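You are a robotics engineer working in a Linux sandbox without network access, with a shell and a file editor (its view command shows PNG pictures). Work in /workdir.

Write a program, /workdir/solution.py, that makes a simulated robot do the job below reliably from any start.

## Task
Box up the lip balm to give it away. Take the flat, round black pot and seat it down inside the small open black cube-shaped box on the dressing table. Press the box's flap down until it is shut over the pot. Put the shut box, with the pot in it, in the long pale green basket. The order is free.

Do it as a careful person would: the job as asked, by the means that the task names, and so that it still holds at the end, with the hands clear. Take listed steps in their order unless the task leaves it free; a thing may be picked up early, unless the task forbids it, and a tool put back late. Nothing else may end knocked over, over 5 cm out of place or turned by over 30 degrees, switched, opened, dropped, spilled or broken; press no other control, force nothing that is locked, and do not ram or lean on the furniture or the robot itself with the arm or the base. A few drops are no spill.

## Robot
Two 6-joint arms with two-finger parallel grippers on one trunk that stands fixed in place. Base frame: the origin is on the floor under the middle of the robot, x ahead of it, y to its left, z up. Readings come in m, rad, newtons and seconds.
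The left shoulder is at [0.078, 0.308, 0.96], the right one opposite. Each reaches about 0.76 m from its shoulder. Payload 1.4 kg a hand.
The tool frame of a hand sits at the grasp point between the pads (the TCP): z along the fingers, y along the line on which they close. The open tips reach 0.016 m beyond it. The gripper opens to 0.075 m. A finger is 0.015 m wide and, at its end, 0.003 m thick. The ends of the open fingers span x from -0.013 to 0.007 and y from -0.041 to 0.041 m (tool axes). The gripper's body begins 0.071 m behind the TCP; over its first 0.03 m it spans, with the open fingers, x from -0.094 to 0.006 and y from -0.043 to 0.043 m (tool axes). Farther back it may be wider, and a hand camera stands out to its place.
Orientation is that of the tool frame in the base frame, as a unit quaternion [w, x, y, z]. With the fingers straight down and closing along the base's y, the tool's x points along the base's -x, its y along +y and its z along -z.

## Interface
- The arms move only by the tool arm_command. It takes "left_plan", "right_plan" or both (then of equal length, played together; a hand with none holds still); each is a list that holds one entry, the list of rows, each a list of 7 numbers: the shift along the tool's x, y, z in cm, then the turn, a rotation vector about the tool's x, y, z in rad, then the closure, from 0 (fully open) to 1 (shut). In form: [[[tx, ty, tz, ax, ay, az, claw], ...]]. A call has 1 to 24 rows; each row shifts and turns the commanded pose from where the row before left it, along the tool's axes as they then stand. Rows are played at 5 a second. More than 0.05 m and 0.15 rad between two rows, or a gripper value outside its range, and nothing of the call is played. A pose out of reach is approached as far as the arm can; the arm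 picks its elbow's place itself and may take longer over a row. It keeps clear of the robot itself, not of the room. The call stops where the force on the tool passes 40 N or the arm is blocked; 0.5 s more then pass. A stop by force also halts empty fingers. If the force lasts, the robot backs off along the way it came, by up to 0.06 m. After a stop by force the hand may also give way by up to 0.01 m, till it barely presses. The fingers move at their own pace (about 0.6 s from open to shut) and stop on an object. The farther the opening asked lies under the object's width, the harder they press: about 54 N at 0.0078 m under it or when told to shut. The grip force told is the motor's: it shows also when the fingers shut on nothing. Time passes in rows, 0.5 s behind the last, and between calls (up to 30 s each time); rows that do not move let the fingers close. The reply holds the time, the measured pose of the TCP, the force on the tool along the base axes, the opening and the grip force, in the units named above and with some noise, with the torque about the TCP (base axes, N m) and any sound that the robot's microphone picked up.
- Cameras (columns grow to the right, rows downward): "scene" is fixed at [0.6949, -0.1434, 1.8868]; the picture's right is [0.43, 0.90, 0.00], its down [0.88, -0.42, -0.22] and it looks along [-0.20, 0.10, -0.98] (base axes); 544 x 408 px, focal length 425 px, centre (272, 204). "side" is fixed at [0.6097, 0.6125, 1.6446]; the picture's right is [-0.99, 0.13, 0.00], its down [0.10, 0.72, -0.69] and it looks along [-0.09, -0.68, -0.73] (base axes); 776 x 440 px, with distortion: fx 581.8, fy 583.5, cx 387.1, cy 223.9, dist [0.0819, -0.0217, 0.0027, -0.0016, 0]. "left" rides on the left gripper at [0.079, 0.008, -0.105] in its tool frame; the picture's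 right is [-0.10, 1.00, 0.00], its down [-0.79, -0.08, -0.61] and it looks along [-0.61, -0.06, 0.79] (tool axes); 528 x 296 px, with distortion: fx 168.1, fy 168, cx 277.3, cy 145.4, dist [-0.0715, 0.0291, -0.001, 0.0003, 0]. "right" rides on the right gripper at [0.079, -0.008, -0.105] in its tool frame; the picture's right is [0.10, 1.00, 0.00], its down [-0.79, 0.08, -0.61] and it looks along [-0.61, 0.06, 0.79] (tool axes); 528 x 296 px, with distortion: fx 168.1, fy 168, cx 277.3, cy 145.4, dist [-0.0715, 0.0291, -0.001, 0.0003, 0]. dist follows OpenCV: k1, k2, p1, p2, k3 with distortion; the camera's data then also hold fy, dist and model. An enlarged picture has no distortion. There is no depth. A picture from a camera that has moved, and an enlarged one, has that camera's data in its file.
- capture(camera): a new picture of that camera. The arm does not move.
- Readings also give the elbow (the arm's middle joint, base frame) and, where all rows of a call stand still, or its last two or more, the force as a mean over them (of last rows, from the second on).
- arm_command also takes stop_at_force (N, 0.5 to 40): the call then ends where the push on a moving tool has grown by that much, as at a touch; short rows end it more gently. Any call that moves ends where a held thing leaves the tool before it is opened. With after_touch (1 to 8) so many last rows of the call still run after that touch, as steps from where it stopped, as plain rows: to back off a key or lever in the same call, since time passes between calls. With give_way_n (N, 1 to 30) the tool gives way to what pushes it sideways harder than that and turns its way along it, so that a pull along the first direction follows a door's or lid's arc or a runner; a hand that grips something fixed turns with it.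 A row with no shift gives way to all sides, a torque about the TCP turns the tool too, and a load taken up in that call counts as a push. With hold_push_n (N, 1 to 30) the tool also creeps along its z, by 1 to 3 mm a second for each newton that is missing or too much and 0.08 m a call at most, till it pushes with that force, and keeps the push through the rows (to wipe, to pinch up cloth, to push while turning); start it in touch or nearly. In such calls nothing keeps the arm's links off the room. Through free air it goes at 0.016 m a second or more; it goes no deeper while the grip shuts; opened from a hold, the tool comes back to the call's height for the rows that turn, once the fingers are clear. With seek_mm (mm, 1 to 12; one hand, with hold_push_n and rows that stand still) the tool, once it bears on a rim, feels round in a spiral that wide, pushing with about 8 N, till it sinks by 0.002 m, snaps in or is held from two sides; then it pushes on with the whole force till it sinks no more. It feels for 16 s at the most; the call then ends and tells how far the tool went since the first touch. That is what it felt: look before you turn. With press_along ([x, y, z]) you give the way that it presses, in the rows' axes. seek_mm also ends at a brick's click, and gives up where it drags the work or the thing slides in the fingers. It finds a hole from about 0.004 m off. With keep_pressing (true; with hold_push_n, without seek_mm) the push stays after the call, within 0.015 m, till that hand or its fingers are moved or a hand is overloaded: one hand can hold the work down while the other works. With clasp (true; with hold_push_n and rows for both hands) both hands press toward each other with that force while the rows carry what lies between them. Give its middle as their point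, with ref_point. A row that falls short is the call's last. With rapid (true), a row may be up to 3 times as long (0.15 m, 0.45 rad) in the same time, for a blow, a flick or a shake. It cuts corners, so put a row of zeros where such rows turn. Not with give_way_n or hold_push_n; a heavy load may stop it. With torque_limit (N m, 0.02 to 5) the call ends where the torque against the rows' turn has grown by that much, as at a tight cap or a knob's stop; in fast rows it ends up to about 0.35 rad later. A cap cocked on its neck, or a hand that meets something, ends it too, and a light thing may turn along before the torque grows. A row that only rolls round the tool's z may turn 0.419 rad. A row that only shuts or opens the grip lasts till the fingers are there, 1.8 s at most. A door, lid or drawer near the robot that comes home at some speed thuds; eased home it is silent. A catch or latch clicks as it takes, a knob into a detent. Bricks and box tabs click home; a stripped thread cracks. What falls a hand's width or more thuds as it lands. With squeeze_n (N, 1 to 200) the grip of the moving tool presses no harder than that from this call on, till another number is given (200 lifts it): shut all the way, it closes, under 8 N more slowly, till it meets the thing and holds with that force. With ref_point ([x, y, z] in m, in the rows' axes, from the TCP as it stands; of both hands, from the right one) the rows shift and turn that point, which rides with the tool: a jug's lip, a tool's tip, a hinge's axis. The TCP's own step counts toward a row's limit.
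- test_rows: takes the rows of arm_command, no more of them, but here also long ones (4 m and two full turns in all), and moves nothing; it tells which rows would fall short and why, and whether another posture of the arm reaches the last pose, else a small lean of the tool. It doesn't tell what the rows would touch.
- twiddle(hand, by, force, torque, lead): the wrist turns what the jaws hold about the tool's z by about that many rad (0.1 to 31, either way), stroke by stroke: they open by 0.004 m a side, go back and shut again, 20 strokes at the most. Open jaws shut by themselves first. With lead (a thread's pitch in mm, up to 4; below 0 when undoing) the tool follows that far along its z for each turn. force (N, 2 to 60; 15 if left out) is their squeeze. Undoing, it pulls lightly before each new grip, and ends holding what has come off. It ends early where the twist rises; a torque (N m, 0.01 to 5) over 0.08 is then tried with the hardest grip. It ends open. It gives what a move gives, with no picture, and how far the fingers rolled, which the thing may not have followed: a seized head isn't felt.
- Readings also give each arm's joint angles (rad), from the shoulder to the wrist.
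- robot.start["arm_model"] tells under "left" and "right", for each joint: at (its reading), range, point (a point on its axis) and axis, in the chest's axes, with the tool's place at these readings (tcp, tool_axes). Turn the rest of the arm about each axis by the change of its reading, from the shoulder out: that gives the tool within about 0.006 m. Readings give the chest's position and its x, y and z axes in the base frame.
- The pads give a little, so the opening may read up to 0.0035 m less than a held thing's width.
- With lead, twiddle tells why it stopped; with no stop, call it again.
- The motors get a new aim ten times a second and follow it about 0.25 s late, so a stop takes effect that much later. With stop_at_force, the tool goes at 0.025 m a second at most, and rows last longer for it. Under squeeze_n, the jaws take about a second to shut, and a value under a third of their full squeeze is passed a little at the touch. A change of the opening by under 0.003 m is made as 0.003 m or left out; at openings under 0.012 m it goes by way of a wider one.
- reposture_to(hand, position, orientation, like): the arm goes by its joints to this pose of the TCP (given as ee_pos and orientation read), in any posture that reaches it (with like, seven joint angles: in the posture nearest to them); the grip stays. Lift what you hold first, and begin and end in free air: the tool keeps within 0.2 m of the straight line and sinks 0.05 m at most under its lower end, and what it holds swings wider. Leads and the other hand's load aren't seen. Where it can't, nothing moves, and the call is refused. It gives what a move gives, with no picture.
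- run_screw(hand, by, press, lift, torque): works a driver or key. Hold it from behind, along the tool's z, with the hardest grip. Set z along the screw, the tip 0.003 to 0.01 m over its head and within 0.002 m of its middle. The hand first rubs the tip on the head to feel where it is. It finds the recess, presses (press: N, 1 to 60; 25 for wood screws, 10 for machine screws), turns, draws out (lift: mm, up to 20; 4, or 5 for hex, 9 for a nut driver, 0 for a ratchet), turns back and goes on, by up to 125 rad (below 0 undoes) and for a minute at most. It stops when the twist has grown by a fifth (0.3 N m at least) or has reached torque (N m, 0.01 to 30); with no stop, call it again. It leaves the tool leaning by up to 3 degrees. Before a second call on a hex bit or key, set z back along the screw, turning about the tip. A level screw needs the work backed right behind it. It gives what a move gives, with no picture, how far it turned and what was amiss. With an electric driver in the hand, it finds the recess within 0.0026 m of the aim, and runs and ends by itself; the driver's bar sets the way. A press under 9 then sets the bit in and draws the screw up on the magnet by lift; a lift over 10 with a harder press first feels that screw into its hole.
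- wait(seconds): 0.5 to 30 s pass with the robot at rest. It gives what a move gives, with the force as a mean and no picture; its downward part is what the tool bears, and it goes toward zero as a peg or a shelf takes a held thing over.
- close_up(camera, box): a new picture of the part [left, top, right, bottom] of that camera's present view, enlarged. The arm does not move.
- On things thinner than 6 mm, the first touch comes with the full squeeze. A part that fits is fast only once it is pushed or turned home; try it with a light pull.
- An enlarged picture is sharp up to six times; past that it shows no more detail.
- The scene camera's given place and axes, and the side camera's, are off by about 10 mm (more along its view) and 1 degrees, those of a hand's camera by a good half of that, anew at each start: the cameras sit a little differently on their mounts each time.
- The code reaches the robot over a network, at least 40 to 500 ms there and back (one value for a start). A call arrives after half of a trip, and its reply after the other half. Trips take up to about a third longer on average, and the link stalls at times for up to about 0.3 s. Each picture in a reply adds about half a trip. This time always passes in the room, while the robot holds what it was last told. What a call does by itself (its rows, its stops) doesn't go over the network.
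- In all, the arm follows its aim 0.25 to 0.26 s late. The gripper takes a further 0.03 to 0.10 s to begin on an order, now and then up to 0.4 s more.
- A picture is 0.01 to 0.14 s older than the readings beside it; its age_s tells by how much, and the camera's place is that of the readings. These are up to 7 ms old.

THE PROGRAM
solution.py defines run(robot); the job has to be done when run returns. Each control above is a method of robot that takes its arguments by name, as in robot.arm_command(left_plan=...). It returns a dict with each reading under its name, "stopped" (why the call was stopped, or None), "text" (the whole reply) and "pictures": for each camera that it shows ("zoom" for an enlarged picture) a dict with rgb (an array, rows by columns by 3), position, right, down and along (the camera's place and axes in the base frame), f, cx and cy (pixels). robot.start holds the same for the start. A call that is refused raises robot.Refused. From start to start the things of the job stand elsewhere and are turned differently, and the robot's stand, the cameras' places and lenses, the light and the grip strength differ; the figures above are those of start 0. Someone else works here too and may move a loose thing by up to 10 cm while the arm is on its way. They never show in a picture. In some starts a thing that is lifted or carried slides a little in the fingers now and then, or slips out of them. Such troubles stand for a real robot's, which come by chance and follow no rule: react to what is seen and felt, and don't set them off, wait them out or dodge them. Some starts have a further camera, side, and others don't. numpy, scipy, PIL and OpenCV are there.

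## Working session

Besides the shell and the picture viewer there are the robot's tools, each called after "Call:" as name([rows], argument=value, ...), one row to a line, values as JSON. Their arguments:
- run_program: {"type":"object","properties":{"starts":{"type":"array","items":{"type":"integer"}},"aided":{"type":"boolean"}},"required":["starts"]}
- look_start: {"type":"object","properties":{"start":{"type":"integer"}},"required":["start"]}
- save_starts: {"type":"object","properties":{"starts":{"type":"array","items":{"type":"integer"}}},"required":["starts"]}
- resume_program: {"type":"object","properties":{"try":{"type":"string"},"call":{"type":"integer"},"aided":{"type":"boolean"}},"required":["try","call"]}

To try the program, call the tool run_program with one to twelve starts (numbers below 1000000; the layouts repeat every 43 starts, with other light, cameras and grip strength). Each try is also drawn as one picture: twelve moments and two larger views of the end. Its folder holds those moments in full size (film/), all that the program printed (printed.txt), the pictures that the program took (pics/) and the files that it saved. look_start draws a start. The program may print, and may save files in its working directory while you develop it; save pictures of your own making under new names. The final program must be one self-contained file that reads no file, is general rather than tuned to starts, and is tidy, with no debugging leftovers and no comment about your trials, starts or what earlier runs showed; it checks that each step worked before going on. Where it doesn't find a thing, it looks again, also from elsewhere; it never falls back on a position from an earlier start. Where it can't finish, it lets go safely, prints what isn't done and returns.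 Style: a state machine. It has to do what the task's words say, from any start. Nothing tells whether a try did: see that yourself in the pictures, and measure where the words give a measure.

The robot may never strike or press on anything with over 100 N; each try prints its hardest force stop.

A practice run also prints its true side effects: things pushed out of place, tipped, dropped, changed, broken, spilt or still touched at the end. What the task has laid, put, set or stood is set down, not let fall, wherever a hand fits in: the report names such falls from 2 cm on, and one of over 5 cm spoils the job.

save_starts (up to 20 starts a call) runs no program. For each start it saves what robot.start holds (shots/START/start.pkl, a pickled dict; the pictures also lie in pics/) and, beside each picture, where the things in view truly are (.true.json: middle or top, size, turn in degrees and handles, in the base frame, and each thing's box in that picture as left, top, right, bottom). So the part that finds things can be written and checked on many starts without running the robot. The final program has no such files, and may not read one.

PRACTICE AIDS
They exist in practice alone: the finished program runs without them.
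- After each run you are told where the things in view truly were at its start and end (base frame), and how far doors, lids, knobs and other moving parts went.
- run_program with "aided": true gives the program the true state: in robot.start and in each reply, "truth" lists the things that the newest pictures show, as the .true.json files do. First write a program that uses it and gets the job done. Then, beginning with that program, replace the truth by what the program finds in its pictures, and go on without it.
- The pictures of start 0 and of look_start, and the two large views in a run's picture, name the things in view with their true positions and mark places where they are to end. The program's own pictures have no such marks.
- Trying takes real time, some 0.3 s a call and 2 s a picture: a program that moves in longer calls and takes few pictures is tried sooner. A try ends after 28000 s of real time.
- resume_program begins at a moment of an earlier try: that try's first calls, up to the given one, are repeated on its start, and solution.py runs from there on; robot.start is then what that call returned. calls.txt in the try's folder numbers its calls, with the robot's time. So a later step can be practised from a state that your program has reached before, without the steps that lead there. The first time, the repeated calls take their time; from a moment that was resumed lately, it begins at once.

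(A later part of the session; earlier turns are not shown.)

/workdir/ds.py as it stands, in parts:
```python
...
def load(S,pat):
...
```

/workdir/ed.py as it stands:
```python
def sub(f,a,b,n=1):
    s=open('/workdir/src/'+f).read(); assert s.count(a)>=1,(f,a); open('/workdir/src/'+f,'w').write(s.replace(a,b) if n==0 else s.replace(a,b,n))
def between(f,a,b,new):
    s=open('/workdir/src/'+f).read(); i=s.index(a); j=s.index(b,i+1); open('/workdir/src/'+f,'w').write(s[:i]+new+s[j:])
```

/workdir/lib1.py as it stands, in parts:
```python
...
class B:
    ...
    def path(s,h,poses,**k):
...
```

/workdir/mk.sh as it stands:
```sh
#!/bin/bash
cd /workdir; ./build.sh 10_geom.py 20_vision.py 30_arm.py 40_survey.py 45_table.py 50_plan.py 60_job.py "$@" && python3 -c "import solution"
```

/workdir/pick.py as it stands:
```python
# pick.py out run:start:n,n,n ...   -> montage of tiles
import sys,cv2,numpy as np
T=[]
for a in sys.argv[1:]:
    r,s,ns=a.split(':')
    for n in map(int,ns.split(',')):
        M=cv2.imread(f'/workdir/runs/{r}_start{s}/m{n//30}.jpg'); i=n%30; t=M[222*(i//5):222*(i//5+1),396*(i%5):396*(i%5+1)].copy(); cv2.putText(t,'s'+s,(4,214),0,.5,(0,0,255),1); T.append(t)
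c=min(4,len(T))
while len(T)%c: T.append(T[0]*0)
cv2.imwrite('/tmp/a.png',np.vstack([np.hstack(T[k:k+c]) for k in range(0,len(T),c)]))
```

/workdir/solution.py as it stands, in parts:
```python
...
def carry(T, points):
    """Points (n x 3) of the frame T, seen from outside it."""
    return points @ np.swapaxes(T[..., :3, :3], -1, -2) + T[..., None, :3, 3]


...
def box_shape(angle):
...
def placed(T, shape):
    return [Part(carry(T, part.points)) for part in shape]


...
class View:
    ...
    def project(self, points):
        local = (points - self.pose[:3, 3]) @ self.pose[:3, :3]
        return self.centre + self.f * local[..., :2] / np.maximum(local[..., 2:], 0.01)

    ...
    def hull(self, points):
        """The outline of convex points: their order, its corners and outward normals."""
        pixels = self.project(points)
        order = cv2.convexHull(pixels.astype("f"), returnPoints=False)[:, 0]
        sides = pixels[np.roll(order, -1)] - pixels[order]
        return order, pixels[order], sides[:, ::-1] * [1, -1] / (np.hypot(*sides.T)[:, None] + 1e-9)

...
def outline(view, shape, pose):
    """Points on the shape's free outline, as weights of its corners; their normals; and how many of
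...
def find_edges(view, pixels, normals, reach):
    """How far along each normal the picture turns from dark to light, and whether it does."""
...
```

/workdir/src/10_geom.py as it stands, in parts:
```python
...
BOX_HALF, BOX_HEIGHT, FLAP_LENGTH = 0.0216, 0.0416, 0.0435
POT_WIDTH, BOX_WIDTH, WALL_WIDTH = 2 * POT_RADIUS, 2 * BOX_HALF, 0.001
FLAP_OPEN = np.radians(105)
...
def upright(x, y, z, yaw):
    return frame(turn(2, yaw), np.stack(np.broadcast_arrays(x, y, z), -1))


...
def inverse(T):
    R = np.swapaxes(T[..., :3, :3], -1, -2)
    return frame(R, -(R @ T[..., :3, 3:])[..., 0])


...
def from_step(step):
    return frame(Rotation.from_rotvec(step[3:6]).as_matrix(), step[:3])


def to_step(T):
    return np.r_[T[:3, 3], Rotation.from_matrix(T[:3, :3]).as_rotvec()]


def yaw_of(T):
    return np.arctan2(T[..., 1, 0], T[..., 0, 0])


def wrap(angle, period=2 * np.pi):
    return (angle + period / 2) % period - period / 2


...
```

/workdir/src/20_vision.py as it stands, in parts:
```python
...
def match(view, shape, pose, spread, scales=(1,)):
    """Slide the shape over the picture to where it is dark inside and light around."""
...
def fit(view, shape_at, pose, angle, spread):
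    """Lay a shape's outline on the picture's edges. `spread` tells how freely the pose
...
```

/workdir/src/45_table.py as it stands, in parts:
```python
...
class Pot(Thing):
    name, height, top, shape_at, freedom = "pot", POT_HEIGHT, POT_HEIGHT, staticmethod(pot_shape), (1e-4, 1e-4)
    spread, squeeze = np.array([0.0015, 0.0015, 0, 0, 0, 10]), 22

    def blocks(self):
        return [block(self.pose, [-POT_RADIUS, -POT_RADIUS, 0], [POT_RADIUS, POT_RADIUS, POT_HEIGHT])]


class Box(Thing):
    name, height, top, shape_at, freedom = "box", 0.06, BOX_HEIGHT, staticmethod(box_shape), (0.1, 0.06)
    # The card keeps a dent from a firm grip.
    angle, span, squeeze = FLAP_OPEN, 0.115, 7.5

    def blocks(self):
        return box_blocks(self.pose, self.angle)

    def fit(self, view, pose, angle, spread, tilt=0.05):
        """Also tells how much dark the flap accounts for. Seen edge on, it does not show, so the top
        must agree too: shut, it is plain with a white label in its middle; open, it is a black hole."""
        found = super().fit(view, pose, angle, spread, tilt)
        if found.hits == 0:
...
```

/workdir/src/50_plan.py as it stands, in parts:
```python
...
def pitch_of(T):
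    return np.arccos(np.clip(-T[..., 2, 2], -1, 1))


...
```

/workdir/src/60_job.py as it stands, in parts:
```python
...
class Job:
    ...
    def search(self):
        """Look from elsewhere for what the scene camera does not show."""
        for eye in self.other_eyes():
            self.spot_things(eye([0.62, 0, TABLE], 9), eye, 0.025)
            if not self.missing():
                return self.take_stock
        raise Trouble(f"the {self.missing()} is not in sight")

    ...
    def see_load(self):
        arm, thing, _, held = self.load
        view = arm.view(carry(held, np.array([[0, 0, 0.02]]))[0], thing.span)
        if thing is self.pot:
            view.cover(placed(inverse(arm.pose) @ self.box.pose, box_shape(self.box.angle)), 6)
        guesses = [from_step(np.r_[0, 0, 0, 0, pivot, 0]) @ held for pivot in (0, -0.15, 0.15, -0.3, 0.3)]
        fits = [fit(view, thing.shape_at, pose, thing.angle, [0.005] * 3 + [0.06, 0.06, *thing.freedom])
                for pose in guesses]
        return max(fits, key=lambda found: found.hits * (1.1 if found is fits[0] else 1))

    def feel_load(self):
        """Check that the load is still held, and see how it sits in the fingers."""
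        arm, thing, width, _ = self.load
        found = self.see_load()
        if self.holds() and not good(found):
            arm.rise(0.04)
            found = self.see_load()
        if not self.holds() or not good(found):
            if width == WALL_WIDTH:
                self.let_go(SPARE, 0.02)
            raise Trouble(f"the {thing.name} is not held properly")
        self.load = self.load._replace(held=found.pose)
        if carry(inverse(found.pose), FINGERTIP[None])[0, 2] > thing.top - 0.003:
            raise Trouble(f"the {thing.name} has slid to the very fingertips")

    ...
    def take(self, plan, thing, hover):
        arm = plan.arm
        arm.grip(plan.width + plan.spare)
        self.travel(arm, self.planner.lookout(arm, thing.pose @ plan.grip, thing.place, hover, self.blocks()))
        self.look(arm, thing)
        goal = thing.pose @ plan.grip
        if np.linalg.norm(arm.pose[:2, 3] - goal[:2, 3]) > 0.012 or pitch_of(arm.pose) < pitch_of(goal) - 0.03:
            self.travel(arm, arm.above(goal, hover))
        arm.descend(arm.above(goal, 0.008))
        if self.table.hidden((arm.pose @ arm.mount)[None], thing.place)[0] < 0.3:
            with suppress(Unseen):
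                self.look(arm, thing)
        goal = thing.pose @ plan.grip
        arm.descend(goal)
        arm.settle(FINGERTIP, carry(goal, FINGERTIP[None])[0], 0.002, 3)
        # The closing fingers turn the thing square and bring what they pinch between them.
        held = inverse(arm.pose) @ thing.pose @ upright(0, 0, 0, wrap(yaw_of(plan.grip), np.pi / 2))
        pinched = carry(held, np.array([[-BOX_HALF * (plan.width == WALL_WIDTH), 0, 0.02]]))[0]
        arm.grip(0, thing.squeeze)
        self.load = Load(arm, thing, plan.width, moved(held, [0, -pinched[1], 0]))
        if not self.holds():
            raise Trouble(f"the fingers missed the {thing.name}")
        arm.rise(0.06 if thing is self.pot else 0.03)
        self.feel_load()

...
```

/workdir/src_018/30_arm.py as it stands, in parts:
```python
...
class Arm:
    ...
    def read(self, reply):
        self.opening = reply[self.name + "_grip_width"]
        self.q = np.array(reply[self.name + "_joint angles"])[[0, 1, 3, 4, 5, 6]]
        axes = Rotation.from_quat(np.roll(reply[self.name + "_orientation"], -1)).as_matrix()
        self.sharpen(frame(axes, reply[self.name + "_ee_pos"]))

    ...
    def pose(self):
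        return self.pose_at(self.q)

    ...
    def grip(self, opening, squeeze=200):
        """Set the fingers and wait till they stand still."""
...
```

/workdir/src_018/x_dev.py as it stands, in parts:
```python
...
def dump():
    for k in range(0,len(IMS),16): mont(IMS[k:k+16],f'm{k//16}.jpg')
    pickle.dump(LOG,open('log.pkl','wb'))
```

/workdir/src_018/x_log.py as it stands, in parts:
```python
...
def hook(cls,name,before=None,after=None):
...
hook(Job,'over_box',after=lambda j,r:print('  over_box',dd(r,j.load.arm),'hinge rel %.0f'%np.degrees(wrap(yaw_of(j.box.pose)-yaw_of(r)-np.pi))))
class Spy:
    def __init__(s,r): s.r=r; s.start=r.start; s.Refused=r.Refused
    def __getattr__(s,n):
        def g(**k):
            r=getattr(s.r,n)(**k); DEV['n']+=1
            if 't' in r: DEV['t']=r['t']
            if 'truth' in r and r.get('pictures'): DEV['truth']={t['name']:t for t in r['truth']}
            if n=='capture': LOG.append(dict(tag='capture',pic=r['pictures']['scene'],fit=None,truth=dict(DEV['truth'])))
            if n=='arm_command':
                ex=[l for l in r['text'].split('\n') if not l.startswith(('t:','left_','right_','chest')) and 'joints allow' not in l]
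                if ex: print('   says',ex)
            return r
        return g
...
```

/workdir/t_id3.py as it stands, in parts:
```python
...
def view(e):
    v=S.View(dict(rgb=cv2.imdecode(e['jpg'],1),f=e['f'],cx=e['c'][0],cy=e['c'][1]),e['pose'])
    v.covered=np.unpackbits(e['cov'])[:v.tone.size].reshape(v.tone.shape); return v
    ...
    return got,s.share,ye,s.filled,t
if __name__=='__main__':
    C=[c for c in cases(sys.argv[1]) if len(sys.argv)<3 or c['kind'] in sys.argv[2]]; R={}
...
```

View /tmp/a.png

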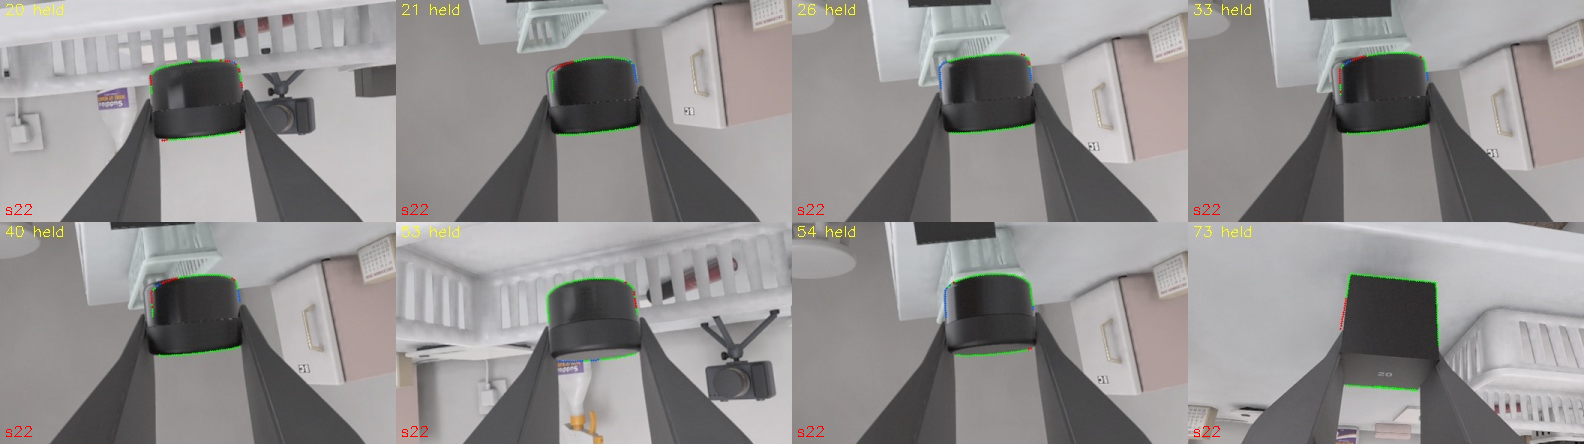

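```bash
cd /workdir && cat > t_slid.py <<'EOF'
import re,glob,sys,numpy as np
np.set_printoptions(precision=1,suppress=True,linewidth=200)
A=[]
for d in sorted(glob.glob('runs/'+sys.argv[1])):
    L=open(d+'/out.txt').read().split('\n'); first=False
    for i,l in enumerate(L):
        if l.startswith('  take'): first=True; what=l.split()[1]; plan=l
        if ' slid [' in l:
            v=np.array(re.search(r'slid \[(.*?)\]',l).group(1).replace('-',' -').split(),float); n=re.search(r'#(\d+)',L[i-1]).group(1)
            t=re.search(what+r'=\(\[.*?\], .*?, (\d+)\)',l); tip=re.search(r'tip \[.*?\] pitch \d+ w [\d.]+',l).group(0)
            A.append((what=='pot',first,*v))
            if abs(v[:3]).max()>3 or abs(v[3:5]).max()>3.5: print(d[5:],n,what,'first' if first else '     ',v,tip,'tilt',t and t.group(1),plan[11:20] if first else '')
            first=False
A=np.array(A)
for p in(1,0):
  for f in(1,0): B=A[(A[:,0]==p)&(A[:,1]==f),2:]; print(p,f,len(B),np.median(B,0),np.percentile(abs(B),80,axis=0))
EOF
python3 t_slid.py '01[6-9]_*'
```

```text
016_start1 12 box first [ 10.3  -1.9   8.8  -1.4 -16.3 -13.6] tip [-4.2 -0.5 20.9] pitch 44 w 42.2 tilt 2 p60 sw47 
016_start2 79 pot first [-3.3  0.3  0.6 -1.2 -0.   0. ] tip [ 2.8 -0.6 15.9] pitch 50 w 35.8 tilt 3 p50 sw0 t
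016_start3 19 pot first [-4.2  0.6 -0.1  0.4  0.6 -0. ] tip [ 4.2 -0.6 17.1] pitch 36 w 35.8 tilt 3 p35 sw0 t
016_start3 38 box first [-0.4  3.7  1.9  2.8  0.7  0.4] tip [ 0.2 -3.1 15.8] pitch 27 w 42.5 tilt 1 p30 sw32 
016_start5 54 box first [ 0.3  3.2  3.   3.3 -0.2 -0. ] tip [-0.2 -0.4 23.6] pitch 27 w 42.9 tilt 1 p30 sw31 
016_start8 45 box first [-0.3  3.   3.1  3.4  0.7  1.3] tip [ 0.  -1.9 14.9] pitch 27 w 42.5 tilt 1 p30 sw31 
017_start10 14 box first [-9.7 -3.8  7.4 -5.4 21.9  5.1] tip [ 4.5  1.7 15.5] pitch 15 w 42.1 tilt 2 p35 sw-30
017_start11 29 pot first [-1.7  0.9 -8.5  2.   2.  -0. ] tip [ 0.3  0.1 24.9] pitch 27 w 35.9 tilt 2 p25 sw0 t
017_start2 14 box first [-3.1  0.1  0.6  0.1  0.  -1.2] tip [ 3.6  0.1 16. ] pitch 55 w 41.9 tilt 2 p55 sw-26
017_start7 20 pot first [ 1.5 -0.1  4.3  0.4  0.4  0. ] tip [-2.5  0.3 13. ] pitch 36 w 36.2 tilt 3 p35 sw0 t
018_start10 14 box first [-3.1 -0.1  1.7  0.1  0.1 -0.3] tip [ 2.   0.1 18.6] pitch 35 w 41.8 tilt 2 p35 sw-30
018_start11 11 pot first [ 1.7 -0.4  7.1  0.  -0.  -0. ] tip [-4.8  0.8  2.6] pitch 25 w 35.9 tilt 3 p25 sw0 t
018_start11 19 pot first [ 0.9 -0.2  5.4  0.1  0.5 -0. ] tip [-3.6  0.6  5.5] pitch 25 w 35.9 tilt 3 p25 sw0 t
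018_start11 27 pot first [ 0.6 -0.1  5.   0.2 -0.   0. ] tip [-2.7  0.4  6.7] pitch 25 w 35.9 tilt 2 p25 sw0 t
018_start13 49 box first [-0.4  3.6  2.8  4.1  0.4  0.8] tip [ 0.4 -1.9 16.1] pitch 26 w 42.5 tilt 1 p30 sw31 
018_start14 24 box first [ 0.5 -1.6  4.  -0.7 -0.8  0.3] tip [-21.1  -4.   31.5] pitch 50 w 0.5 tilt 2 p50 sw2 t
018_start14 53 box       [-0.6 -0.   3.2  0.4 -6.8 -0.6] tip [ 5.1  0.5 28.4] pitch 22 w 42.8 tilt 2 
018_start15 41 box first [-0.1  1.6  3.9  0.7  0.  -0.1] tip [ 0.  -2.9 21.2] pitch 19 w 42.8 tilt 1 p20 sw-17
018_start15 43 box       [-1.5 -5.   3.9 -6.2  2.3  2.2] tip [ 0.9  0.1 17.4] pitch 25 w 42.8 tilt 4 
018_start16 22 pot first [ 1.1 -0.5  4.5  0.1 -0.4 -0. ] tip [-1.7  0.6  9.6] pitch 45 w 36.1 tilt 3 p45 sw0 t
018_start18 13 box first [ 3.1  0.4  0.2  0.1 -1.   1. ] tip [-10.2  -0.1  27.5] pitch 59 w 42.0 tilt 1 p60 sw4 t
018_start19 10 box first [-0.4 -2.3  4.6 -1.1  0.1 -0. ] tip [-20.9  -2.2  28.2] pitch 54 w 0.4 tilt 2 p55 sw2 t
018_start19 15 box first [ 3.4 -0.1  0.9 -0.1 -0.8 -0.7] tip [-2.9 -0.  16.8] pitch 24 w 41.8 tilt 1 p25 sw2 t
018_start19 31 pot       [ 0.  -0.1 -5.3 -0.4 -0.5  0. ] tip [ 2.1 -0.5 16.6] pitch 37 w 35.8 tilt 7 
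018_start19 44 box first [-0.4  2.7  0.1  4.   1.2  0.6] tip [ 0.  -2.5 15.8] pitch 21 w 42.4 tilt 1 p25 sw29 
019_start18 14 box first [-1.3 -0.  -0.  -0.   6.  -0.5] tip [-16.8   0.   31. ] pitch 66 w 42.3 tilt 5 p60 sw4 t
019_start18 21 pot first [-3.4  0.1 -0.1  0.5  1.2 -0. ] tip [ 0.2 -0.  10.5] pitch 41 w 36.1 tilt 2 p40 sw0 t
019_start18 43 box first [ 0.3 -1.6 -2.6 -6.3 -0.3 -0.4] tip [-0.1  5.4 34.6] pitch 56 w 42.6 tilt 0 p50 sw32 
019_start18 45 box       [-0.4  3.9  0.4 10.8  0.4  0.6] tip [ 0.1  7.9 33.3] pitch 45 w 42.5 tilt 11 
019_start21 13 box first [-3.3  0.1 -0.3  0.2  0.6 -0.1] tip [ 3.5  0.  18.3] pitch 39 w 41.9 tilt 1 p40 sw2 t
019_start21 20 pot first [-5.3  0.1 -0.9 -0.3  1.1 -0. ] tip [ 2.2 -0.1 11.9] pitch 56 w 36.3 tilt 2 p55 sw10 
019_start21 40 box first [ 0.9  1.   2.9  3.6 -0.4  0. ] tip [-0.8  1.1 28.2] pitch 62 w 42.6 tilt 1 p65 sw-51
019_start22 13 box first [-6.7 -1.1  7.4 -0.6 13.5  2.5] tip [ 2.4  0.8 13.6] pitch 42 w 42.0 tilt 2 p55 sw4 t
019_start22 20 pot first [-3.2  0.1  1.5 -0.6  0.4 -0. ] tip [ 1.1 -0.2 10.9] pitch 55 w 36.4 tilt 3 p55 sw10 
019_start22 21 pot       [ 7.6  0.1  1.4 -0.6 -8.2 -0.2] tip [-5.1 -0.4 10.4] pitch 47 w 36.4 tilt 5 
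019_start22 73 box first [-0.9  1.8  0.3  4.2  1.6  1.8] tip [ 0.3 -0.7 18.7] pitch 26 w 42.0 tilt 1 p30 sw-25
019_start23 21 pot first [-5.5 -0.4 -0.7  0.2  1.   0. ] tip [ 4.3  0.4 12.6] pitch 56 w 36.3 tilt 2 p55 sw10 
019_start23 40 box first [ 2.5 -0.9  3.8  4.5  1.5 -8. ] tip [-3.6  3.2 29.2] pitch 60 w 42.6 tilt 1 p65 sw-38
019_start24 14 pot first [-3.4  0.2  0.1  0.2  0.4 -0. ] tip [ 0.9 -0.2 11. ] pitch 60 w 36.5 tilt 2 p60 sw10 
019_start24 33 box first [ 0.1 -2.2 -0.9 -7.4 -0.2 -0.1] tip [ 0.1 -1.6 33.3] pitch 57 w 42.7 tilt 0 p50 sw8 t
019_start25 31 box first [-0.9 -0.5  0.1 -0.2  4.9 -2.1] tip [ 7.4  0.7 34.5] pitch 55 w 42.9 tilt 1 p50 sw-8 
019_start25 33 box       [ 3.6  0.4 -1.   0.2 -7.4  0.7] tip [ 8.4  0.4 34.7] pitch 48 w 42.5 tilt 10 
019_start27 21 pot first [-3.3 -0.4  0.8 -0.   0.2 -0. ] tip [ 0.5  0.4 10.2] pitch 55 w 36.5 tilt 3 p55 sw10 
019_start27 41 box first [ 0.3  0.2  0.2  3.6 -0.2 -0.1] tip [-0.1  4.6 33.3] pitch 32 w 42.6 tilt 0 p35 sw-27
019_start28 13 box first [-1.2  2.5  6.5 -0.4  0.1  0.3] tip [-20.5  -6.9  25.9] pitch 60 w 0.5 tilt 2 p60 sw9 t
019_start28 21 pot first [-3.1  0.3  0.9  0.6  1.4 -0. ] tip [ 3.2 -0.1 12.4] pitch 37 w 36.2 tilt 3 p35 sw0 t
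1 1 43 [-1.5  0.1  1.3  0.1  0.4  0. ] [3.  0.4 2.5 0.5 0.7 0. ]
1 0 36 [-0.1  0.1  0.   0.1  0.1  0. ] [0.9 0.3 0.3 0.5 0.9 0. ]
0 1 57 [-0.3  0.   0.3  0.1  0.  -0.1] [2.7 1.8 2.8 3.2 1.3 1. ]
0 0 27 [-0.1  0.3 -0.1  0.2  0.   0.2] [0.6 0.5 0.9 2.  1.  0.9]
```

```bash
cd /workdir && python3 pick.py 016:1:12 017:10:14 019:22:12,13 019:18:43,45 019:25:31,33; sed -n 22,34p runs/019_start22/out.txt | cut -c1-220
```

```text
    #10 r box 1.00 hits 154 fl 105 sd [0.6 0.2 0.4]
      miss [-0.2 -0.9  0.   0.   0.4  0.8] yaw -153
  take box p55 sw4 tip [ 0.  0. 18.]
    #11 r box 0.97 hits 219 fl 105 sd [0.2 0.1 0.2]
      miss [ 1.6  1.   0.5 -0.2  0.3 -0.1] yaw -153
    #12 r box 0.94 hits 163 fl 105 sd [0.4 0.2 0.2]
      miss [-0.3 -2.6  0.  -0.   0.4  0.4] yaw -153
      settle False [ 0.9 -0.5  1.1] calls 1
    #13 held 0.43 0.44 0.92 1.00 0.84 hits 75 fl 105 sd [0.8 0.7 0.7]
      slid [-6.7 -1.1  7.4 -0.6 13.5  2.5] tip [ 2.4  0.8 13.6] pitch 42 w 42.0 pot=([0.68, 0.15, 0.764], -90.0, 0) box=([0.641, -0.064, 0.798], 117.0, 2) flap=105.0
  set_down [600. -40. 750.] p47 sw64 cost 11.1 tilt 5
  let_go at [599.8 -38.  754.9] in box [-0.   0.   4.9]
SURVEY t=80 real=150 
```

View /tmp/a.png

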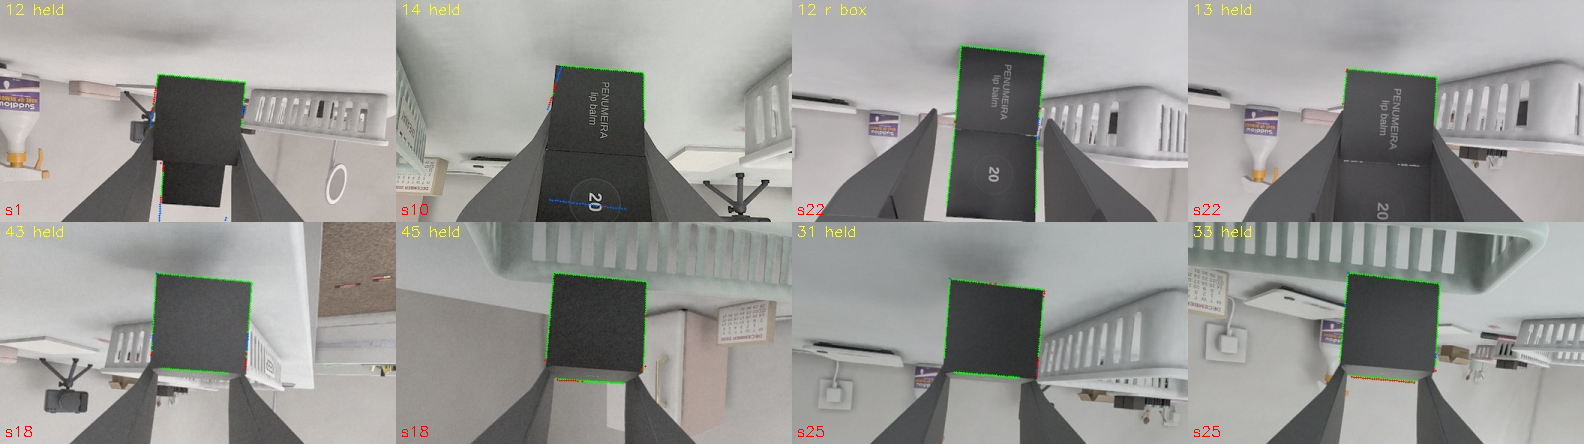

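```bash
cd /workdir && cat > t_held.py <<'EOF'
import sys,solution as S,ds,numpy as np,re,pickle
from multiprocessing import Pool
import t_id3 as T
np.set_printoptions(precision=1,suppress=True,linewidth=200)
U=np.array([1000,1000,1000,57.3,57.3,57.3])
def one(e):
    v=T.view(e); held,angle=e['guess'][0]; th=(S.Pot if e['what']=='pot' else S.Box)(None); out=[]
    sway=float(sys.argv[2]) if e['what']=='pot' else .06
    G=[held,S.match(v,th.shape_at(angle),held,.004)[1]]+[S.match(v,th.shape_at(angle),S.from_step(np.r_[0,0,0,0,p,0])@held,.003)[1] for p in (-.15,.15,-.3,.3)]
    for g in G:
        F=S.fit(v,th.shape_at,g,angle,[.005]*3+[sway,sway,*th.freedom])
        out.append((F.hits,F.share,*(S.to_step(S.inverse(held)@F.pose)*U)) if F.hits else (0,)*8)
    return np.array(out)
if __name__=='__main__':
    E=[]
    for e in ds.load(S,sys.argv[1]):
        if e['tag']!='held' or len(e['guess'])!=5: continue
        txt=open('runs/'+e['run']+'/out.txt').read(); i=txt.index('#%d held'%e['n']); e['what']=re.findall(r'  take (\w+)',txt[:i])[-1]
        t=re.search(e['what']+r'=\(\[.*?\], .*?, (\d+)\)',txt[i:i+600]); e['tilt']=t and t.group(1); del e['view']; E.append(e)
    R=Pool(2).map(one,E); pickle.dump([(e['run'],e['n'],e['what'],e['tilt'],r) for e,r in zip(E,R)],open('/tmp/held.pkl','wb'))
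EOF
cat > /tmp/h.py <<'EOF'
import pickle,numpy as np,sys
np.set_printoptions(precision=1,suppress=True,linewidth=200)
for run,n,what,tilt,r in pickle.load(open('/tmp/held.pkl','rb')):
    ang=np.radians(np.hypot(r[:,5],r[:,6])); s=r[:,0]*(1-float(sys.argv[1])*ang); b=s[:2 if what=='pot' else 6].argmax()
    if abs(r[b,2:5]).max()>4 or abs(r[b,5:7]).max()>4.5 or r[b,1]<.6 or r[:,0].max()>1.15*r[b,0]: print(run,n,what,'tilt',tilt,'|',b,r[b],'|',r[:,0].astype(int),np.degrees(ang).round().astype(int))
EOF
export OMP_NUM_THREADS=1 OPENBLAS_NUM_THREADS=1; python3 t_held.py '01[6-9]_*' 0.02; python3 /tmp/h.py 1.0
```

```text
016_start1 12 box tilt 2 | 4 [ 80.    0.7  10.9  -2.5   7.8  -1.4 -13.7 -15.1] | [33 52 36 43 80 52] [ 3  2  1  5 14 21]
016_start3 19 pot tilt 3 | 0 [150.    1.   -4.1   0.5  -0.1   0.4   0.5  -0. ] | [150 150 131 143  40  39] [ 1  1  3  2 17 17]
017_start10 14 box tilt 2 | 1 [42.   0.5 -2.5 -0.1  0.4 -0.3  0.3 -0.7] | [42 42 42 39 63 27] [ 0  0  4  5 22 17]
017_start11 29 pot tilt 2 | 0 [156.    0.9  -1.3   0.8  -8.8   1.7   1.3  -0. ] | [156 156 112 153  14  51] [ 2  2  7  5 17 16]
017_start7 20 pot tilt 3 | 1 [133.    1.    1.3  -0.1   4.4   0.4   0.6   0. ] | [ 23 133 118  26  45  39] [ 0  1  3  9 17 18]
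018_start11 11 pot tilt 3 | 0 [115.    1.    1.7  -0.4   7.1   0.   -0.   -0. ] | [115 115  91  41  52   6] [ 0  0  6  8 17 17]
018_start11 19 pot tilt 3 | 1 [121.    1.    1.   -0.2   5.3   0.    0.4  -0. ] | [121 121  96 118  51  24] [ 0  0  6  4 17 17]
018_start11 27 pot tilt 2 | 0 [123.    1.    0.6  -0.1   5.    0.1  -0.   -0. ] | [123 123 106 117  52  24] [ 0  0  6  4 17 17]
018_start13 23 box tilt 2 | 0 [73.   0.6  2.7  0.7  0.2  0.6 -0.8 -0.1] | [73 73 74 65 54 42] [ 1  1  2  4 12 16]
018_start14 24 box tilt 2 | 1 [184.    1.1   0.5  -1.6   4.   -0.7  -0.8   0.3] | [184 184 184 162 184 161] [1 1 1 6 1 7]
018_start15 41 box tilt 1 | 3 [125.    1.    0.1   1.2   4.   -0.3  -0.2  -0.3] | [125 125 125 125 123  38] [ 1  1  2  0  4 11]
018_start15 43 box tilt 4 | 3 [115.    0.8  -1.6  -5.    3.9  -6.2   2.3   2.3] | [ 99  99  90 115  88  28] [ 1  1  9  7 19 22]
018_start16 22 pot tilt 3 | 1 [79.   0.6  6.8 -2.5  1.4  0.4  3.7 -0. ] | [ 50  79  45 102  44  63] [ 0  4  5  2 15 17]
018_start19 10 box tilt 2 | 3 [150.    0.9  -1.   -1.1   4.2   1.    0.9  -0.9] | [147 147 146 150 143 147] [1 1 2 1 2 3]
018_start19 31 pot tilt 7 | 1 [127.    0.9  -0.   -0.1  -5.3  -0.4  -0.3   0. ] | [124 127 111 107  50  54] [ 0  1  5  3 17 18]
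019_start18 43 box tilt 0 | 5 [135.    0.8   0.6  -2.8  -2.2  -7.   -0.6  -1.2] | [117 116 104 115 104 135] [6 6 2 6 3 7]
019_start21 20 pot tilt 2 | 1 [108.    0.8  -5.1  -0.1  -0.7  -0.2   0.6  -0. ] | [106 108 102  95  99  83] [ 1  1  6  7 13 11]
019_start22 13 box tilt 2 | 3 [67.   0.9 -2.2  0.6  0.7  0.8 -7.8 -2.2] | [34 34 35 67 75 60] [ 1  1  7  8 14 18]
019_start23 21 pot tilt 2 | 0 [110.    0.8  -5.6  -0.4  -0.6   0.1   0.6   0. ] | [110 110 100  98  51  76] [ 1  1  5  6 15 13]
019_start23 40 box tilt 1 | 0 [145.    0.9   2.5  -0.9   3.8   4.5   1.5  -8. ] | [145 145 127 134  95  82] [ 5  5  6  2 14 13]
019_start24 33 box tilt 0 | 3 [138.    0.9   0.1  -2.2  -0.9  -7.5  -0.2  -0.1] | [121 120 107 138  97 154] [ 5  5  1  8  6 14]
019_start25 31 box tilt 1 | 2 [149.    0.9  -0.9  -0.5   0.   -0.2   4.9  -2.1] | [149 149 149 147 105 146] [5 5 5 5 4 7]
019_start25 33 box tilt 10 | 0 [134.    1.    3.6   0.4  -1.    0.2  -7.4   0.7] | [134 134 136 124 136 132] [7 7 9 8 9 7]
019_start28 13 box tilt 2 | 3 [174.    1.   -1.4   3.2   5.7   2.1   0.5  -0.8] | [163 160 151 174 129 172] [ 0  0  2  2 10  4]
```

```bash
cd /workdir && cat > /tmp/d.py <<'EOF'
import sys; sys.path.insert(0,'/workdir')
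import solution as S,numpy as np,cv2,t_id3 as T,ds
np.set_printoptions(precision=1,suppress=True)
U=np.array([1000,1000,1000,57.3,57.3,57.3])
def draw(view,shape,pose):
    im=(255*(view.rgb/255)**.6).astype('u1').copy(); im[view.covered>0]//=2
    w,n,_=S.outline(view,shape,pose); P=view.project(S.carry(pose,w@np.vstack([p.points for p in shape]))); o,c=S.find_edges(view,P,n,2.5)
    for part in S.placed(pose,shape): cv2.polylines(im,[view.hull(part.points)[1].astype('i4')],True,(255,255,0))
    for p,oo,cc in zip(P,o,c): cv2.circle(im,(int(p[0]+.5),int(p[1]+.5)),1,(0,255,0) if cc and abs(oo)<.9 else (255,0,0) if cc else (0,100,255),-1)
    return im
ims=[]
for pat,n in (('019_start22',13),('017_start10',14),('016_start1',12)):
  for e in ds.load(S,pat):
    if e['n']!=n: continue
    v=T.view(e); held,a=e['guess'][0]; F=S.fit(v,S.box_shape,held,a,[.005]*3+[.06,.06,.1,.06]); print(S.to_step(S.inverse(held)@F.pose)*U,F.hits,F.share)
    ims.append(np.vstack([draw(v,S.box_shape(a),held),draw(v,S.box_shape(F.angle),F.pose)]))
cv2.imwrite('/tmp/a.png',np.hstack(ims)[...,::-1])
EOF
python3 /tmp/d.py
```

```text
[-4.4  0.4  0.1  0.7  1.  -1.2] 34 0.43037974683544306
[-2.5 -0.1  0.  -0.3  0.3 -0.7] 42 0.4772727272727273
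[ 0.7 -1.2  2.5 -1.5  2.2 -1.6] 33 0.22073578595317725
```

View /tmp/a.png

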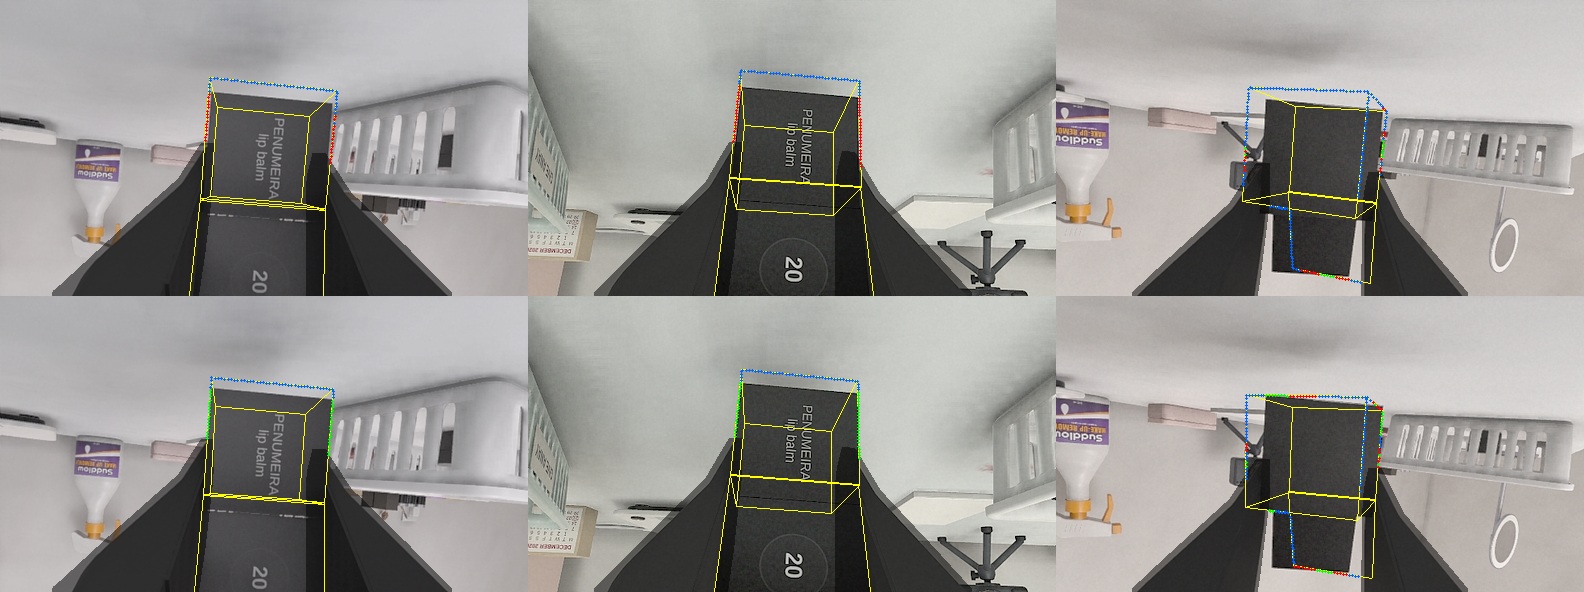

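```bash
cd /workdir && python3 - <<'EOF'
s=open('t_held.py').read()
s=s.replace("G=[held,S.match(v,th.shape_at(angle),held,.004)[1]]+[S.match(v,th.shape_at(angle),S.from_step(np.r_[0,0,0,0,p,0])@held,.003)[1] for p in (-.15,.15,-.3,.3)]",
"G=[held@S.upright(0,0,z,0) for z in (0,.005,-.005,-.01)]+[S.from_step(np.r_[0,0,0,0,p,0])@held for p in (-.15,.15,-.3,.3)]")
open('t_held.py','w').write(s)
EOF
sed -i "s/s\[:2 if what=='pot' else 6\]/s[:4 if what=='pot' else 8]/" /tmp/h.py; export OMP_NUM_THREADS=1 OPENBLAS_NUM_THREADS=1; python3 t_held.py '01[6-9]_*' 0.02; python3 /tmp/h.py 1.0
```

```text
016_start1 12 box tilt 2 | 6 [ 72.    0.7  10.3  -1.9   8.8  -1.4 -16.3 -13.6] | [33 51 34 16 51 54 72 52] [ 3  2  4  1  2  8 16 20]
016_start3 19 pot tilt 3 | 2 [150.    1.   -4.1   0.5  -0.1   0.4   0.5  -0. ] | [150 145 150  38 131 143  44  29] [ 1  1  1  0  3  2 17 16]
017_start10 14 box tilt 2 | 1 [80.   1.  -2.6 -0.2  5.1 -0.3  0.3 -0.1] | [42 80 40 38 42 39 63 27] [ 0  0  0  0  4  5 23 17]
017_start11 29 pot tilt 2 | 2 [156.    0.9  -1.3   0.7  -8.8   1.7   1.3  -0. ] | [156  26 156 155  20 153  13  46] [ 2  0  2  2  8  5 17 16]
017_start7 20 pot tilt 3 | 1 [133.    1.    1.3  -0.1   4.4   0.4   0.6   0. ] | [ 23 133  26  21 117  28  45  39] [ 0  1  0  0  3  9 17 18]
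018_start11 11 pot tilt 3 | 1 [115.    1.    1.7  -0.4   7.1   0.   -0.   -0. ] | [115 115 115   3  92  41  53   4] [ 0  0  0  0  6  8 17 17]
018_start11 19 pot tilt 3 | 0 [121.    1.    1.   -0.2   5.3   0.1   0.4  -0. ] | [121 121   8   8  94  44  53  21] [ 0  0  0  0  6  8 17 17]
018_start11 27 pot tilt 2 | 0 [123.    1.    0.6  -0.1   5.    0.1  -0.   -0. ] | [123 123  12  10 106  44  51  24] [ 0  0  0  0  6  8 17 17]
018_start13 23 box tilt 2 | 2 [75.   0.6  2.7  0.8  0.2  0.7 -0.8 -0. ] | [73 61 75 59 74 70 53 44] [ 1  1  1  1  2  3 14 16]
018_start14 24 box tilt 2 | 5 [184.    1.1   0.5  -1.5   4.   -0.7  -0.7   0.3] | [184 184 184  80 184 184 184 162] [1 1 1 1 1 1 1 7]
018_start15 43 box tilt 4 | 5 [115.    0.8  -1.5  -5.    3.9  -6.2   2.3   2.2] | [ 99  97  96  18  88 115  19  33] [ 1  1  1  1  9  7 17 20]
018_start16 22 pot tilt 3 | 1 [106.    0.8   1.   -0.4   4.5   0.1  -0.3   0. ] | [ 50 106  14  15  44  20  48  63] [ 0  0  0  0  8  9 15 17]
018_start19 10 box tilt 2 | 5 [150.    0.9  -1.   -1.1   4.1   1.1   0.9  -0.9] | [147 148 147  82 146 150 143 147] [1 1 1 1 2 1 2 3]
018_start19 31 pot tilt 7 | 3 [127.    0.9   0.   -0.1  -5.3  -0.4  -0.4   0. ] | [124  24 126 127  63 108  26  54] [ 0  0  1  1  8  3 17 18]
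019_start18 43 box tilt 0 | 0 [117.    0.9   0.3  -1.6  -2.6  -6.3  -0.3  -0.4] | [117  65 103 102 103 116  44  82] [ 6  1  2  1  2  6 20 14]
019_start18 45 box tilt 11 | 4 [159.    1.   -0.4   3.9   0.4  10.8   0.4   0.6] | [139  63 139 114 159 132 159  31] [ 9  7  9  6 11  7 11 18]
019_start21 20 pot tilt 2 | 0 [106.    0.8  -5.1   0.   -0.7  -0.2   0.6  -0. ] | [106  36  28  34 102  95  32  83] [ 1  1  0  0  6  7 17 10]
019_start22 13 box tilt 2 | 1 [72.   1.  -4.4  0.4  3.6  0.7  1.3 -1.3] | [34 72 34 33 35 67 75 61] [ 1  1  1  1  7  8 14 18]
019_start23 21 pot tilt 2 | 0 [110.    0.8  -5.6  -0.4  -0.6   0.1   0.6   0. ] | [110  12  25  27  99  98  25  75] [ 1  0  0  0  4  6 17 13]
019_start23 40 box tilt 1 | 0 [145.    0.9   2.5  -0.9   3.8   4.5   1.5  -8. ] | [145 143  52  50 126 134  93  93] [ 5  5  1  1  6  2 14 13]
019_start24 33 box tilt 0 | 5 [139.    0.9   0.1  -2.2  -0.9  -7.4  -0.2  -0.1] | [121  58 112  58 105 139  97 133] [ 5  1  0  1  1  7  7 14]
019_start25 31 box tilt 1 | 4 [149.    0.9  -0.9  -0.5   0.1  -0.2   4.9  -2.1] | [149 106  96  66 149 147 105 125] [5 1 0 0 5 5 4 5]
019_start25 33 box tilt 10 | 0 [134.    1.    3.6   0.4  -1.    0.2  -7.4   0.7] | [134  56 133 109 135 110 136 125] [ 7  6  7  6  9  1  9 17]
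019_start28 13 box tilt 2 | 2 [176.    1.1  -1.    1.9   6.    0.6   0.2  -0.2] | [163 160 176  90 152 174 117 172] [ 0  0  1  2  1  2 11  5]
```

```bash
cd /workdir && cat > /tmp/e.py <<'EOF'
from ed import *
between('60_job.py','        guesses = [from_step(np.r_[0, 0, 0, 0, pivot, 0])','    def feel_load(self):','''        guesses = [held @ upright(0, 0, slide, 0) for slide in (0, 0.005, -0.005, -0.01)]
        guesses += [from_step(np.r_[0, 0, 0, 0, pivot, 0]) @ held for pivot in thing.pivots]
        spread = [0.005] * 3 + [0.06 if thing.pivots else 0.02] * 2 + [*thing.freedom]
        fits = [fit(view, thing.shape_at, pose, thing.angle, spread) for pose in guesses]
        return max(fits, key=lambda found: found.hits and found.hits * (1 - tilt_of(inverse(held) @ found.pose)))

''')
sub('10_geom.py','def wrap(','''def tilt_of(T):
    return np.arccos(np.clip(T[..., 2, 2], -1, 1))


def wrap(''')
sub('50_plan.py','''    return np.arccos(np.clip(-T[..., 2, 2], -1, 1))''','''    return np.pi - tilt_of(T)''')
sub('45_table.py','''    spread, squeeze = np.array([0.0015, 0.0015, 0, 0, 0, 10]), 22
''','''    spread, squeeze, pivots = np.array([0.0015, 0.0015, 0, 0, 0, 10]), 22, ()
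''')
sub('45_table.py','''    # The card keeps a dent from a firm grip.
    angle, span, squeeze = FLAP_OPEN, 0.115, 7.5
''','''    # The card keeps a dent from a firm grip, and in a light one the box may pivot.
    angle, span, squeeze, pivots = FLAP_OPEN, 0.115, 7.5, (-0.15, 0.15, -0.3, 0.3)
''')
sub('60_job.py','''        # The closing fingers turn the thing square and bring what they pinch between them.
        held = inverse(arm.pose) @ thing.pose @ upright(0, 0, 0, wrap(yaw_of(plan.grip), np.pi / 2))
        pinched = carry(held, np.array([[-BOX_HALF * (plan.width == WALL_WIDTH), 0, 0.02]]))[0]
        arm.grip(0, thing.squeeze)
''','''        arm.grip(0, thing.squeeze)
        # The closing fingers turn the thing square and bring what they pinch between them.
        held = inverse(arm.pose) @ thing.pose @ upright(0, 0, 0, wrap(yaw_of(plan.grip), np.pi / 2))
        pinched = carry(held, np.array([[-BOX_HALF * (plan.width == WALL_WIDTH), 0, 0.02]]))[0]
''')
sub('x_log.py',"class Spy:","""def _g0(a,*k): DEV['p0']=a.pose
def _g1(a,r,o,*k):
    if o==0: print('      grip moved hand',(a.pose[:3,3]-DEV['p0'][:3,3])*1000)
hook(Arm,'grip',_g0,_g1)
class Spy:""")
EOF
python3 /tmp/e.py; ./mk.sh x_log.py; for s in 21 23; do awk '/^SEAT_POT/{c=1} /^DELIVER/{c=0} c' runs/019_start$s/out.txt | grep -v "settle\|miss" | cut -c1-210; done; python3 pick.py 019:21:22,23,25,26,27,29,30,31
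```

```text
SEAT_POT t=123 real=256 
  over_box p56 sw-40 hinge rel -32
    #21 held 0.84 0.80 0.84 0.82 0.82 hits 111 fl 0 sd [0.4 0.1 0.2]
      slid [-0.1 -0.1 -0.   0.   0.1 -0. ] tip [ 2.3  0.  11.9] pitch 56 w 36.3 pot=([0.611, -0.051, 0.885], -162.0, 6) box=([0.604, -0.057, 0.77], 165.0, 0) flap=105.0
  over_box p56 sw-40 hinge rel -32
    #22 l box 1.22 hits 208 fl 104 sd [0.3 0.1 0.2]
  over_box p56 sw-40 hinge rel -32
    #23 l box 1.17 hits 189 fl 104 sd [0.3 0.2 0.1]
    #24 l box 1.16 hits 183 fl 104 sd [0.3 0.2 0.1]
      dip 15.8 lead 13 [-0.5 -1.  37.4] False
    #25 l box 1.12 hits 157 fl 106 sd [0.3 0.2 0.1]
      lowered True [ 0.7 -0.5 26.8] box moved [-0.1  0.2  0.4  0.5 -0.5 -0.7] pot=([0.603, -0.056, 0.788], -163.0, 1) box=([0.604, -0.056, 0.77], 164.0, 0) flap=105.8
  let_go at [614.4 -65.8 777.2] in box [ 0.4 -0.5 27.2]
SURVEY t=151 real=323 
    filled 0.147
    filled 0.127
    filled 0.126
    #26 scene 0.18 0.23 0.22 0.13 0.20 0.16 0.07 hits 41 fl 101 sd [4.1 1.7 6.3]
    #27 scene 1.02 1.13 0.96 0.71 1.08 1.08 0.32 hits 185 fl 104 sd [0.5 0.4 1.8]
    #28 scene 1.02 1.13 0.95 0.31 1.03 1.03 0.13 hits 182 fl 104 sd [0.5 0.4 1.9]
  pot None box (array([616. , -69.8, 750. ]), 152, 104, array([113.5,  96.1,  71. , 101.6])) packed True shut False | pot=([0.607, -0.061, 0.763], 178.0, 0) box=([0.605, -0.061, 0.77], 151.0, 0) flap=139.8
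CHOOSE t=160 real=345 
SHUT_FLAP t=160 real=348 right 0.6 w=None
    #29 r box 0.79 hits 132 fl 103 sd [0.4 0.3 0.4]
    #30 r box 0.92 hits 177 fl 103 sd [0.2 0.3 0.3]
      dip 6.0 lead 19 [-19.9   0.1  40.8] False
      dip 6.0 lead 22 [-20.1   0.2  40.5] False
      dip 6.0 lead 25 [-20.5   0.3  40.1] False
      dip 6.0 lead 31 [-23.    0.9  39.5] False
      dip 6.0 lead 34 [-24.7   1.   38.9] False
      dip 6.0 lead 37 [-25.3   1.3  38.4] False
    #31 r box 0.91 0.79 0.65 0.87 1.00 1.14 hits 233 fl 140 sd [0.1 0.1 0.1]
    #32 r box 1.01 hits 133 fl 139 sd [0.4 0.2 0.2]
   says ['heard: click']
    #33 r box 1.00 0.66 0.55 0.53 0.52 0.85 hits 178 fl -1 sd [0.4 0.2 0.2]
SURVEY t=216 real=469 
    filled 0.141
    #34 scene 0.20 0.26 0.22 0.12 0.22 0.17 0.11 hits 45 fl 103 sd [3.2 1.2 5. ]
    #35 scene 1.05 1.18 1.00 0.44 1.14 1.14 0.23 hits 193 fl 105 sd [0.4 0.3 1.5]
  pot None box (array([620.4, -62.4, 750. ]), 63, 0, False) packed True shut True | pot=([0.611, -0.053, 0.763], 179.0, 0) box=([0.61, -0.053, 0.77], 153.0, 0) flap=-0.0
CHOOSE t=224 real=491 
SEAT_POT t=126 real=257 
  over_box p56 sw-40 hinge rel -29
    #22 held 0.84 0.86 0.83 0.65 0.50 hits 114 fl 0 sd [1.3 0.1 0.3]
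      slid [ 0.   0.1  0.3 -0.3 -0.9  0. ] tip [ 4.5  0.3 12.2] pitch 55 w 36.3 pot=([0.602, -0.07, 0.884], -167.0, 5) box=([0.6, -0.07, 0.77], 167.0, 0) flap=105.0
  over_box p55 sw-40 hinge rel -29
    #23 l box 1.27 hits 156 fl 105 sd [0.3 0.2 0.2]
  over_box p55 sw-40 hinge rel -29
    #24 l box 1.21 hits 210 fl 104 sd [0.3 0.1 0.2]
    #25 l box 1.24 hits 200 fl 104 sd [0.3 0.1 0.2]
    #26 l box 1.21 hits 204 fl 104 sd [0.3 0.1 0.2]
      dip 23.1 lead 12 [ 0.2  0.  37.6] False
    #27 l box 1.17 hits 172 fl 104 sd [0.3 0.1 0.1]
      lowered True [ 0.1  0.3 28.8] box moved [ 0.2 -1.2 -0.1  0.4 -0.5  0.5] pot=([0.599, -0.068, 0.79], -167.0, 2) box=([0.599, -0.069, 0.77], 168.0, 0) flap=105.0
  let_go at [584.6 -42.9 778.7] in box [ 0.  -1.1 28.7]
SURVEY t=160 real=339 
    filled 0.112
    filled 0.111
    #28 scene 0.18 0.11 0.13 0.15 0.12 0.18 0.20 hits 27 fl 0 sd [3.1 1.7 7.1]
    #29 scene 1.13 0.61 0.99 0.98 1.01 1.04 0.25 hits 244 fl 115 sd [0.4 0.4 1.9]
    #30 scene 1.12 0.60 0.98 0.98 1.01 1.03 0.10 hits 241 fl 115 sd [0.5 0.4 1.9]
  pot None box (array([584.8, -45.5, 750. ]), -101, 104, array([113.5,  61.4,  99.1,  98.5])) packed True shut False | pot=([0.599, -0.072, 0.763], -166.0, 0) box=([0.599, -0.072, 0.77], 168.0, 0) flap=114.4
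CHOOSE t=168 real=361 
SHUT_FLAP t=168 real=364 right 0.4 w=None
    #31 r box 1.02 hits 173 fl 113 sd [0.3 0.3 0.3]
    #32 r box 1.06 hits 215 fl 115 sd [0.2 0.2 0.3]
   says ['heard: click']
    #33 r box 0.91 0.84 0.69 0.95 0.99 0.83 hits 155 fl 105 sd [0.2 0.3 0.2]
SURVEY t=198 real=405 
    #34 scene 0.19 0.10 0.11 0.15 0.13 0.17 0.19 hits 38 fl 103 sd [1.  3.2 6.8]
    #35 scene 0.78 0.78 1.20 1.20 1.17 1.13 0.15 hits 198 fl 105 sd [0.3 0.3 1.5]
  pot None box (array([584.7, -45. , 750. ]), -101, 0, False) packed True shut True | pot=([0.599, -0.072, 0.763], -166.0, 0) box=([0.599, -0.071, 0.77], 168.0, 0) flap=-0.0
CHOOSE t=206 real=424 
```

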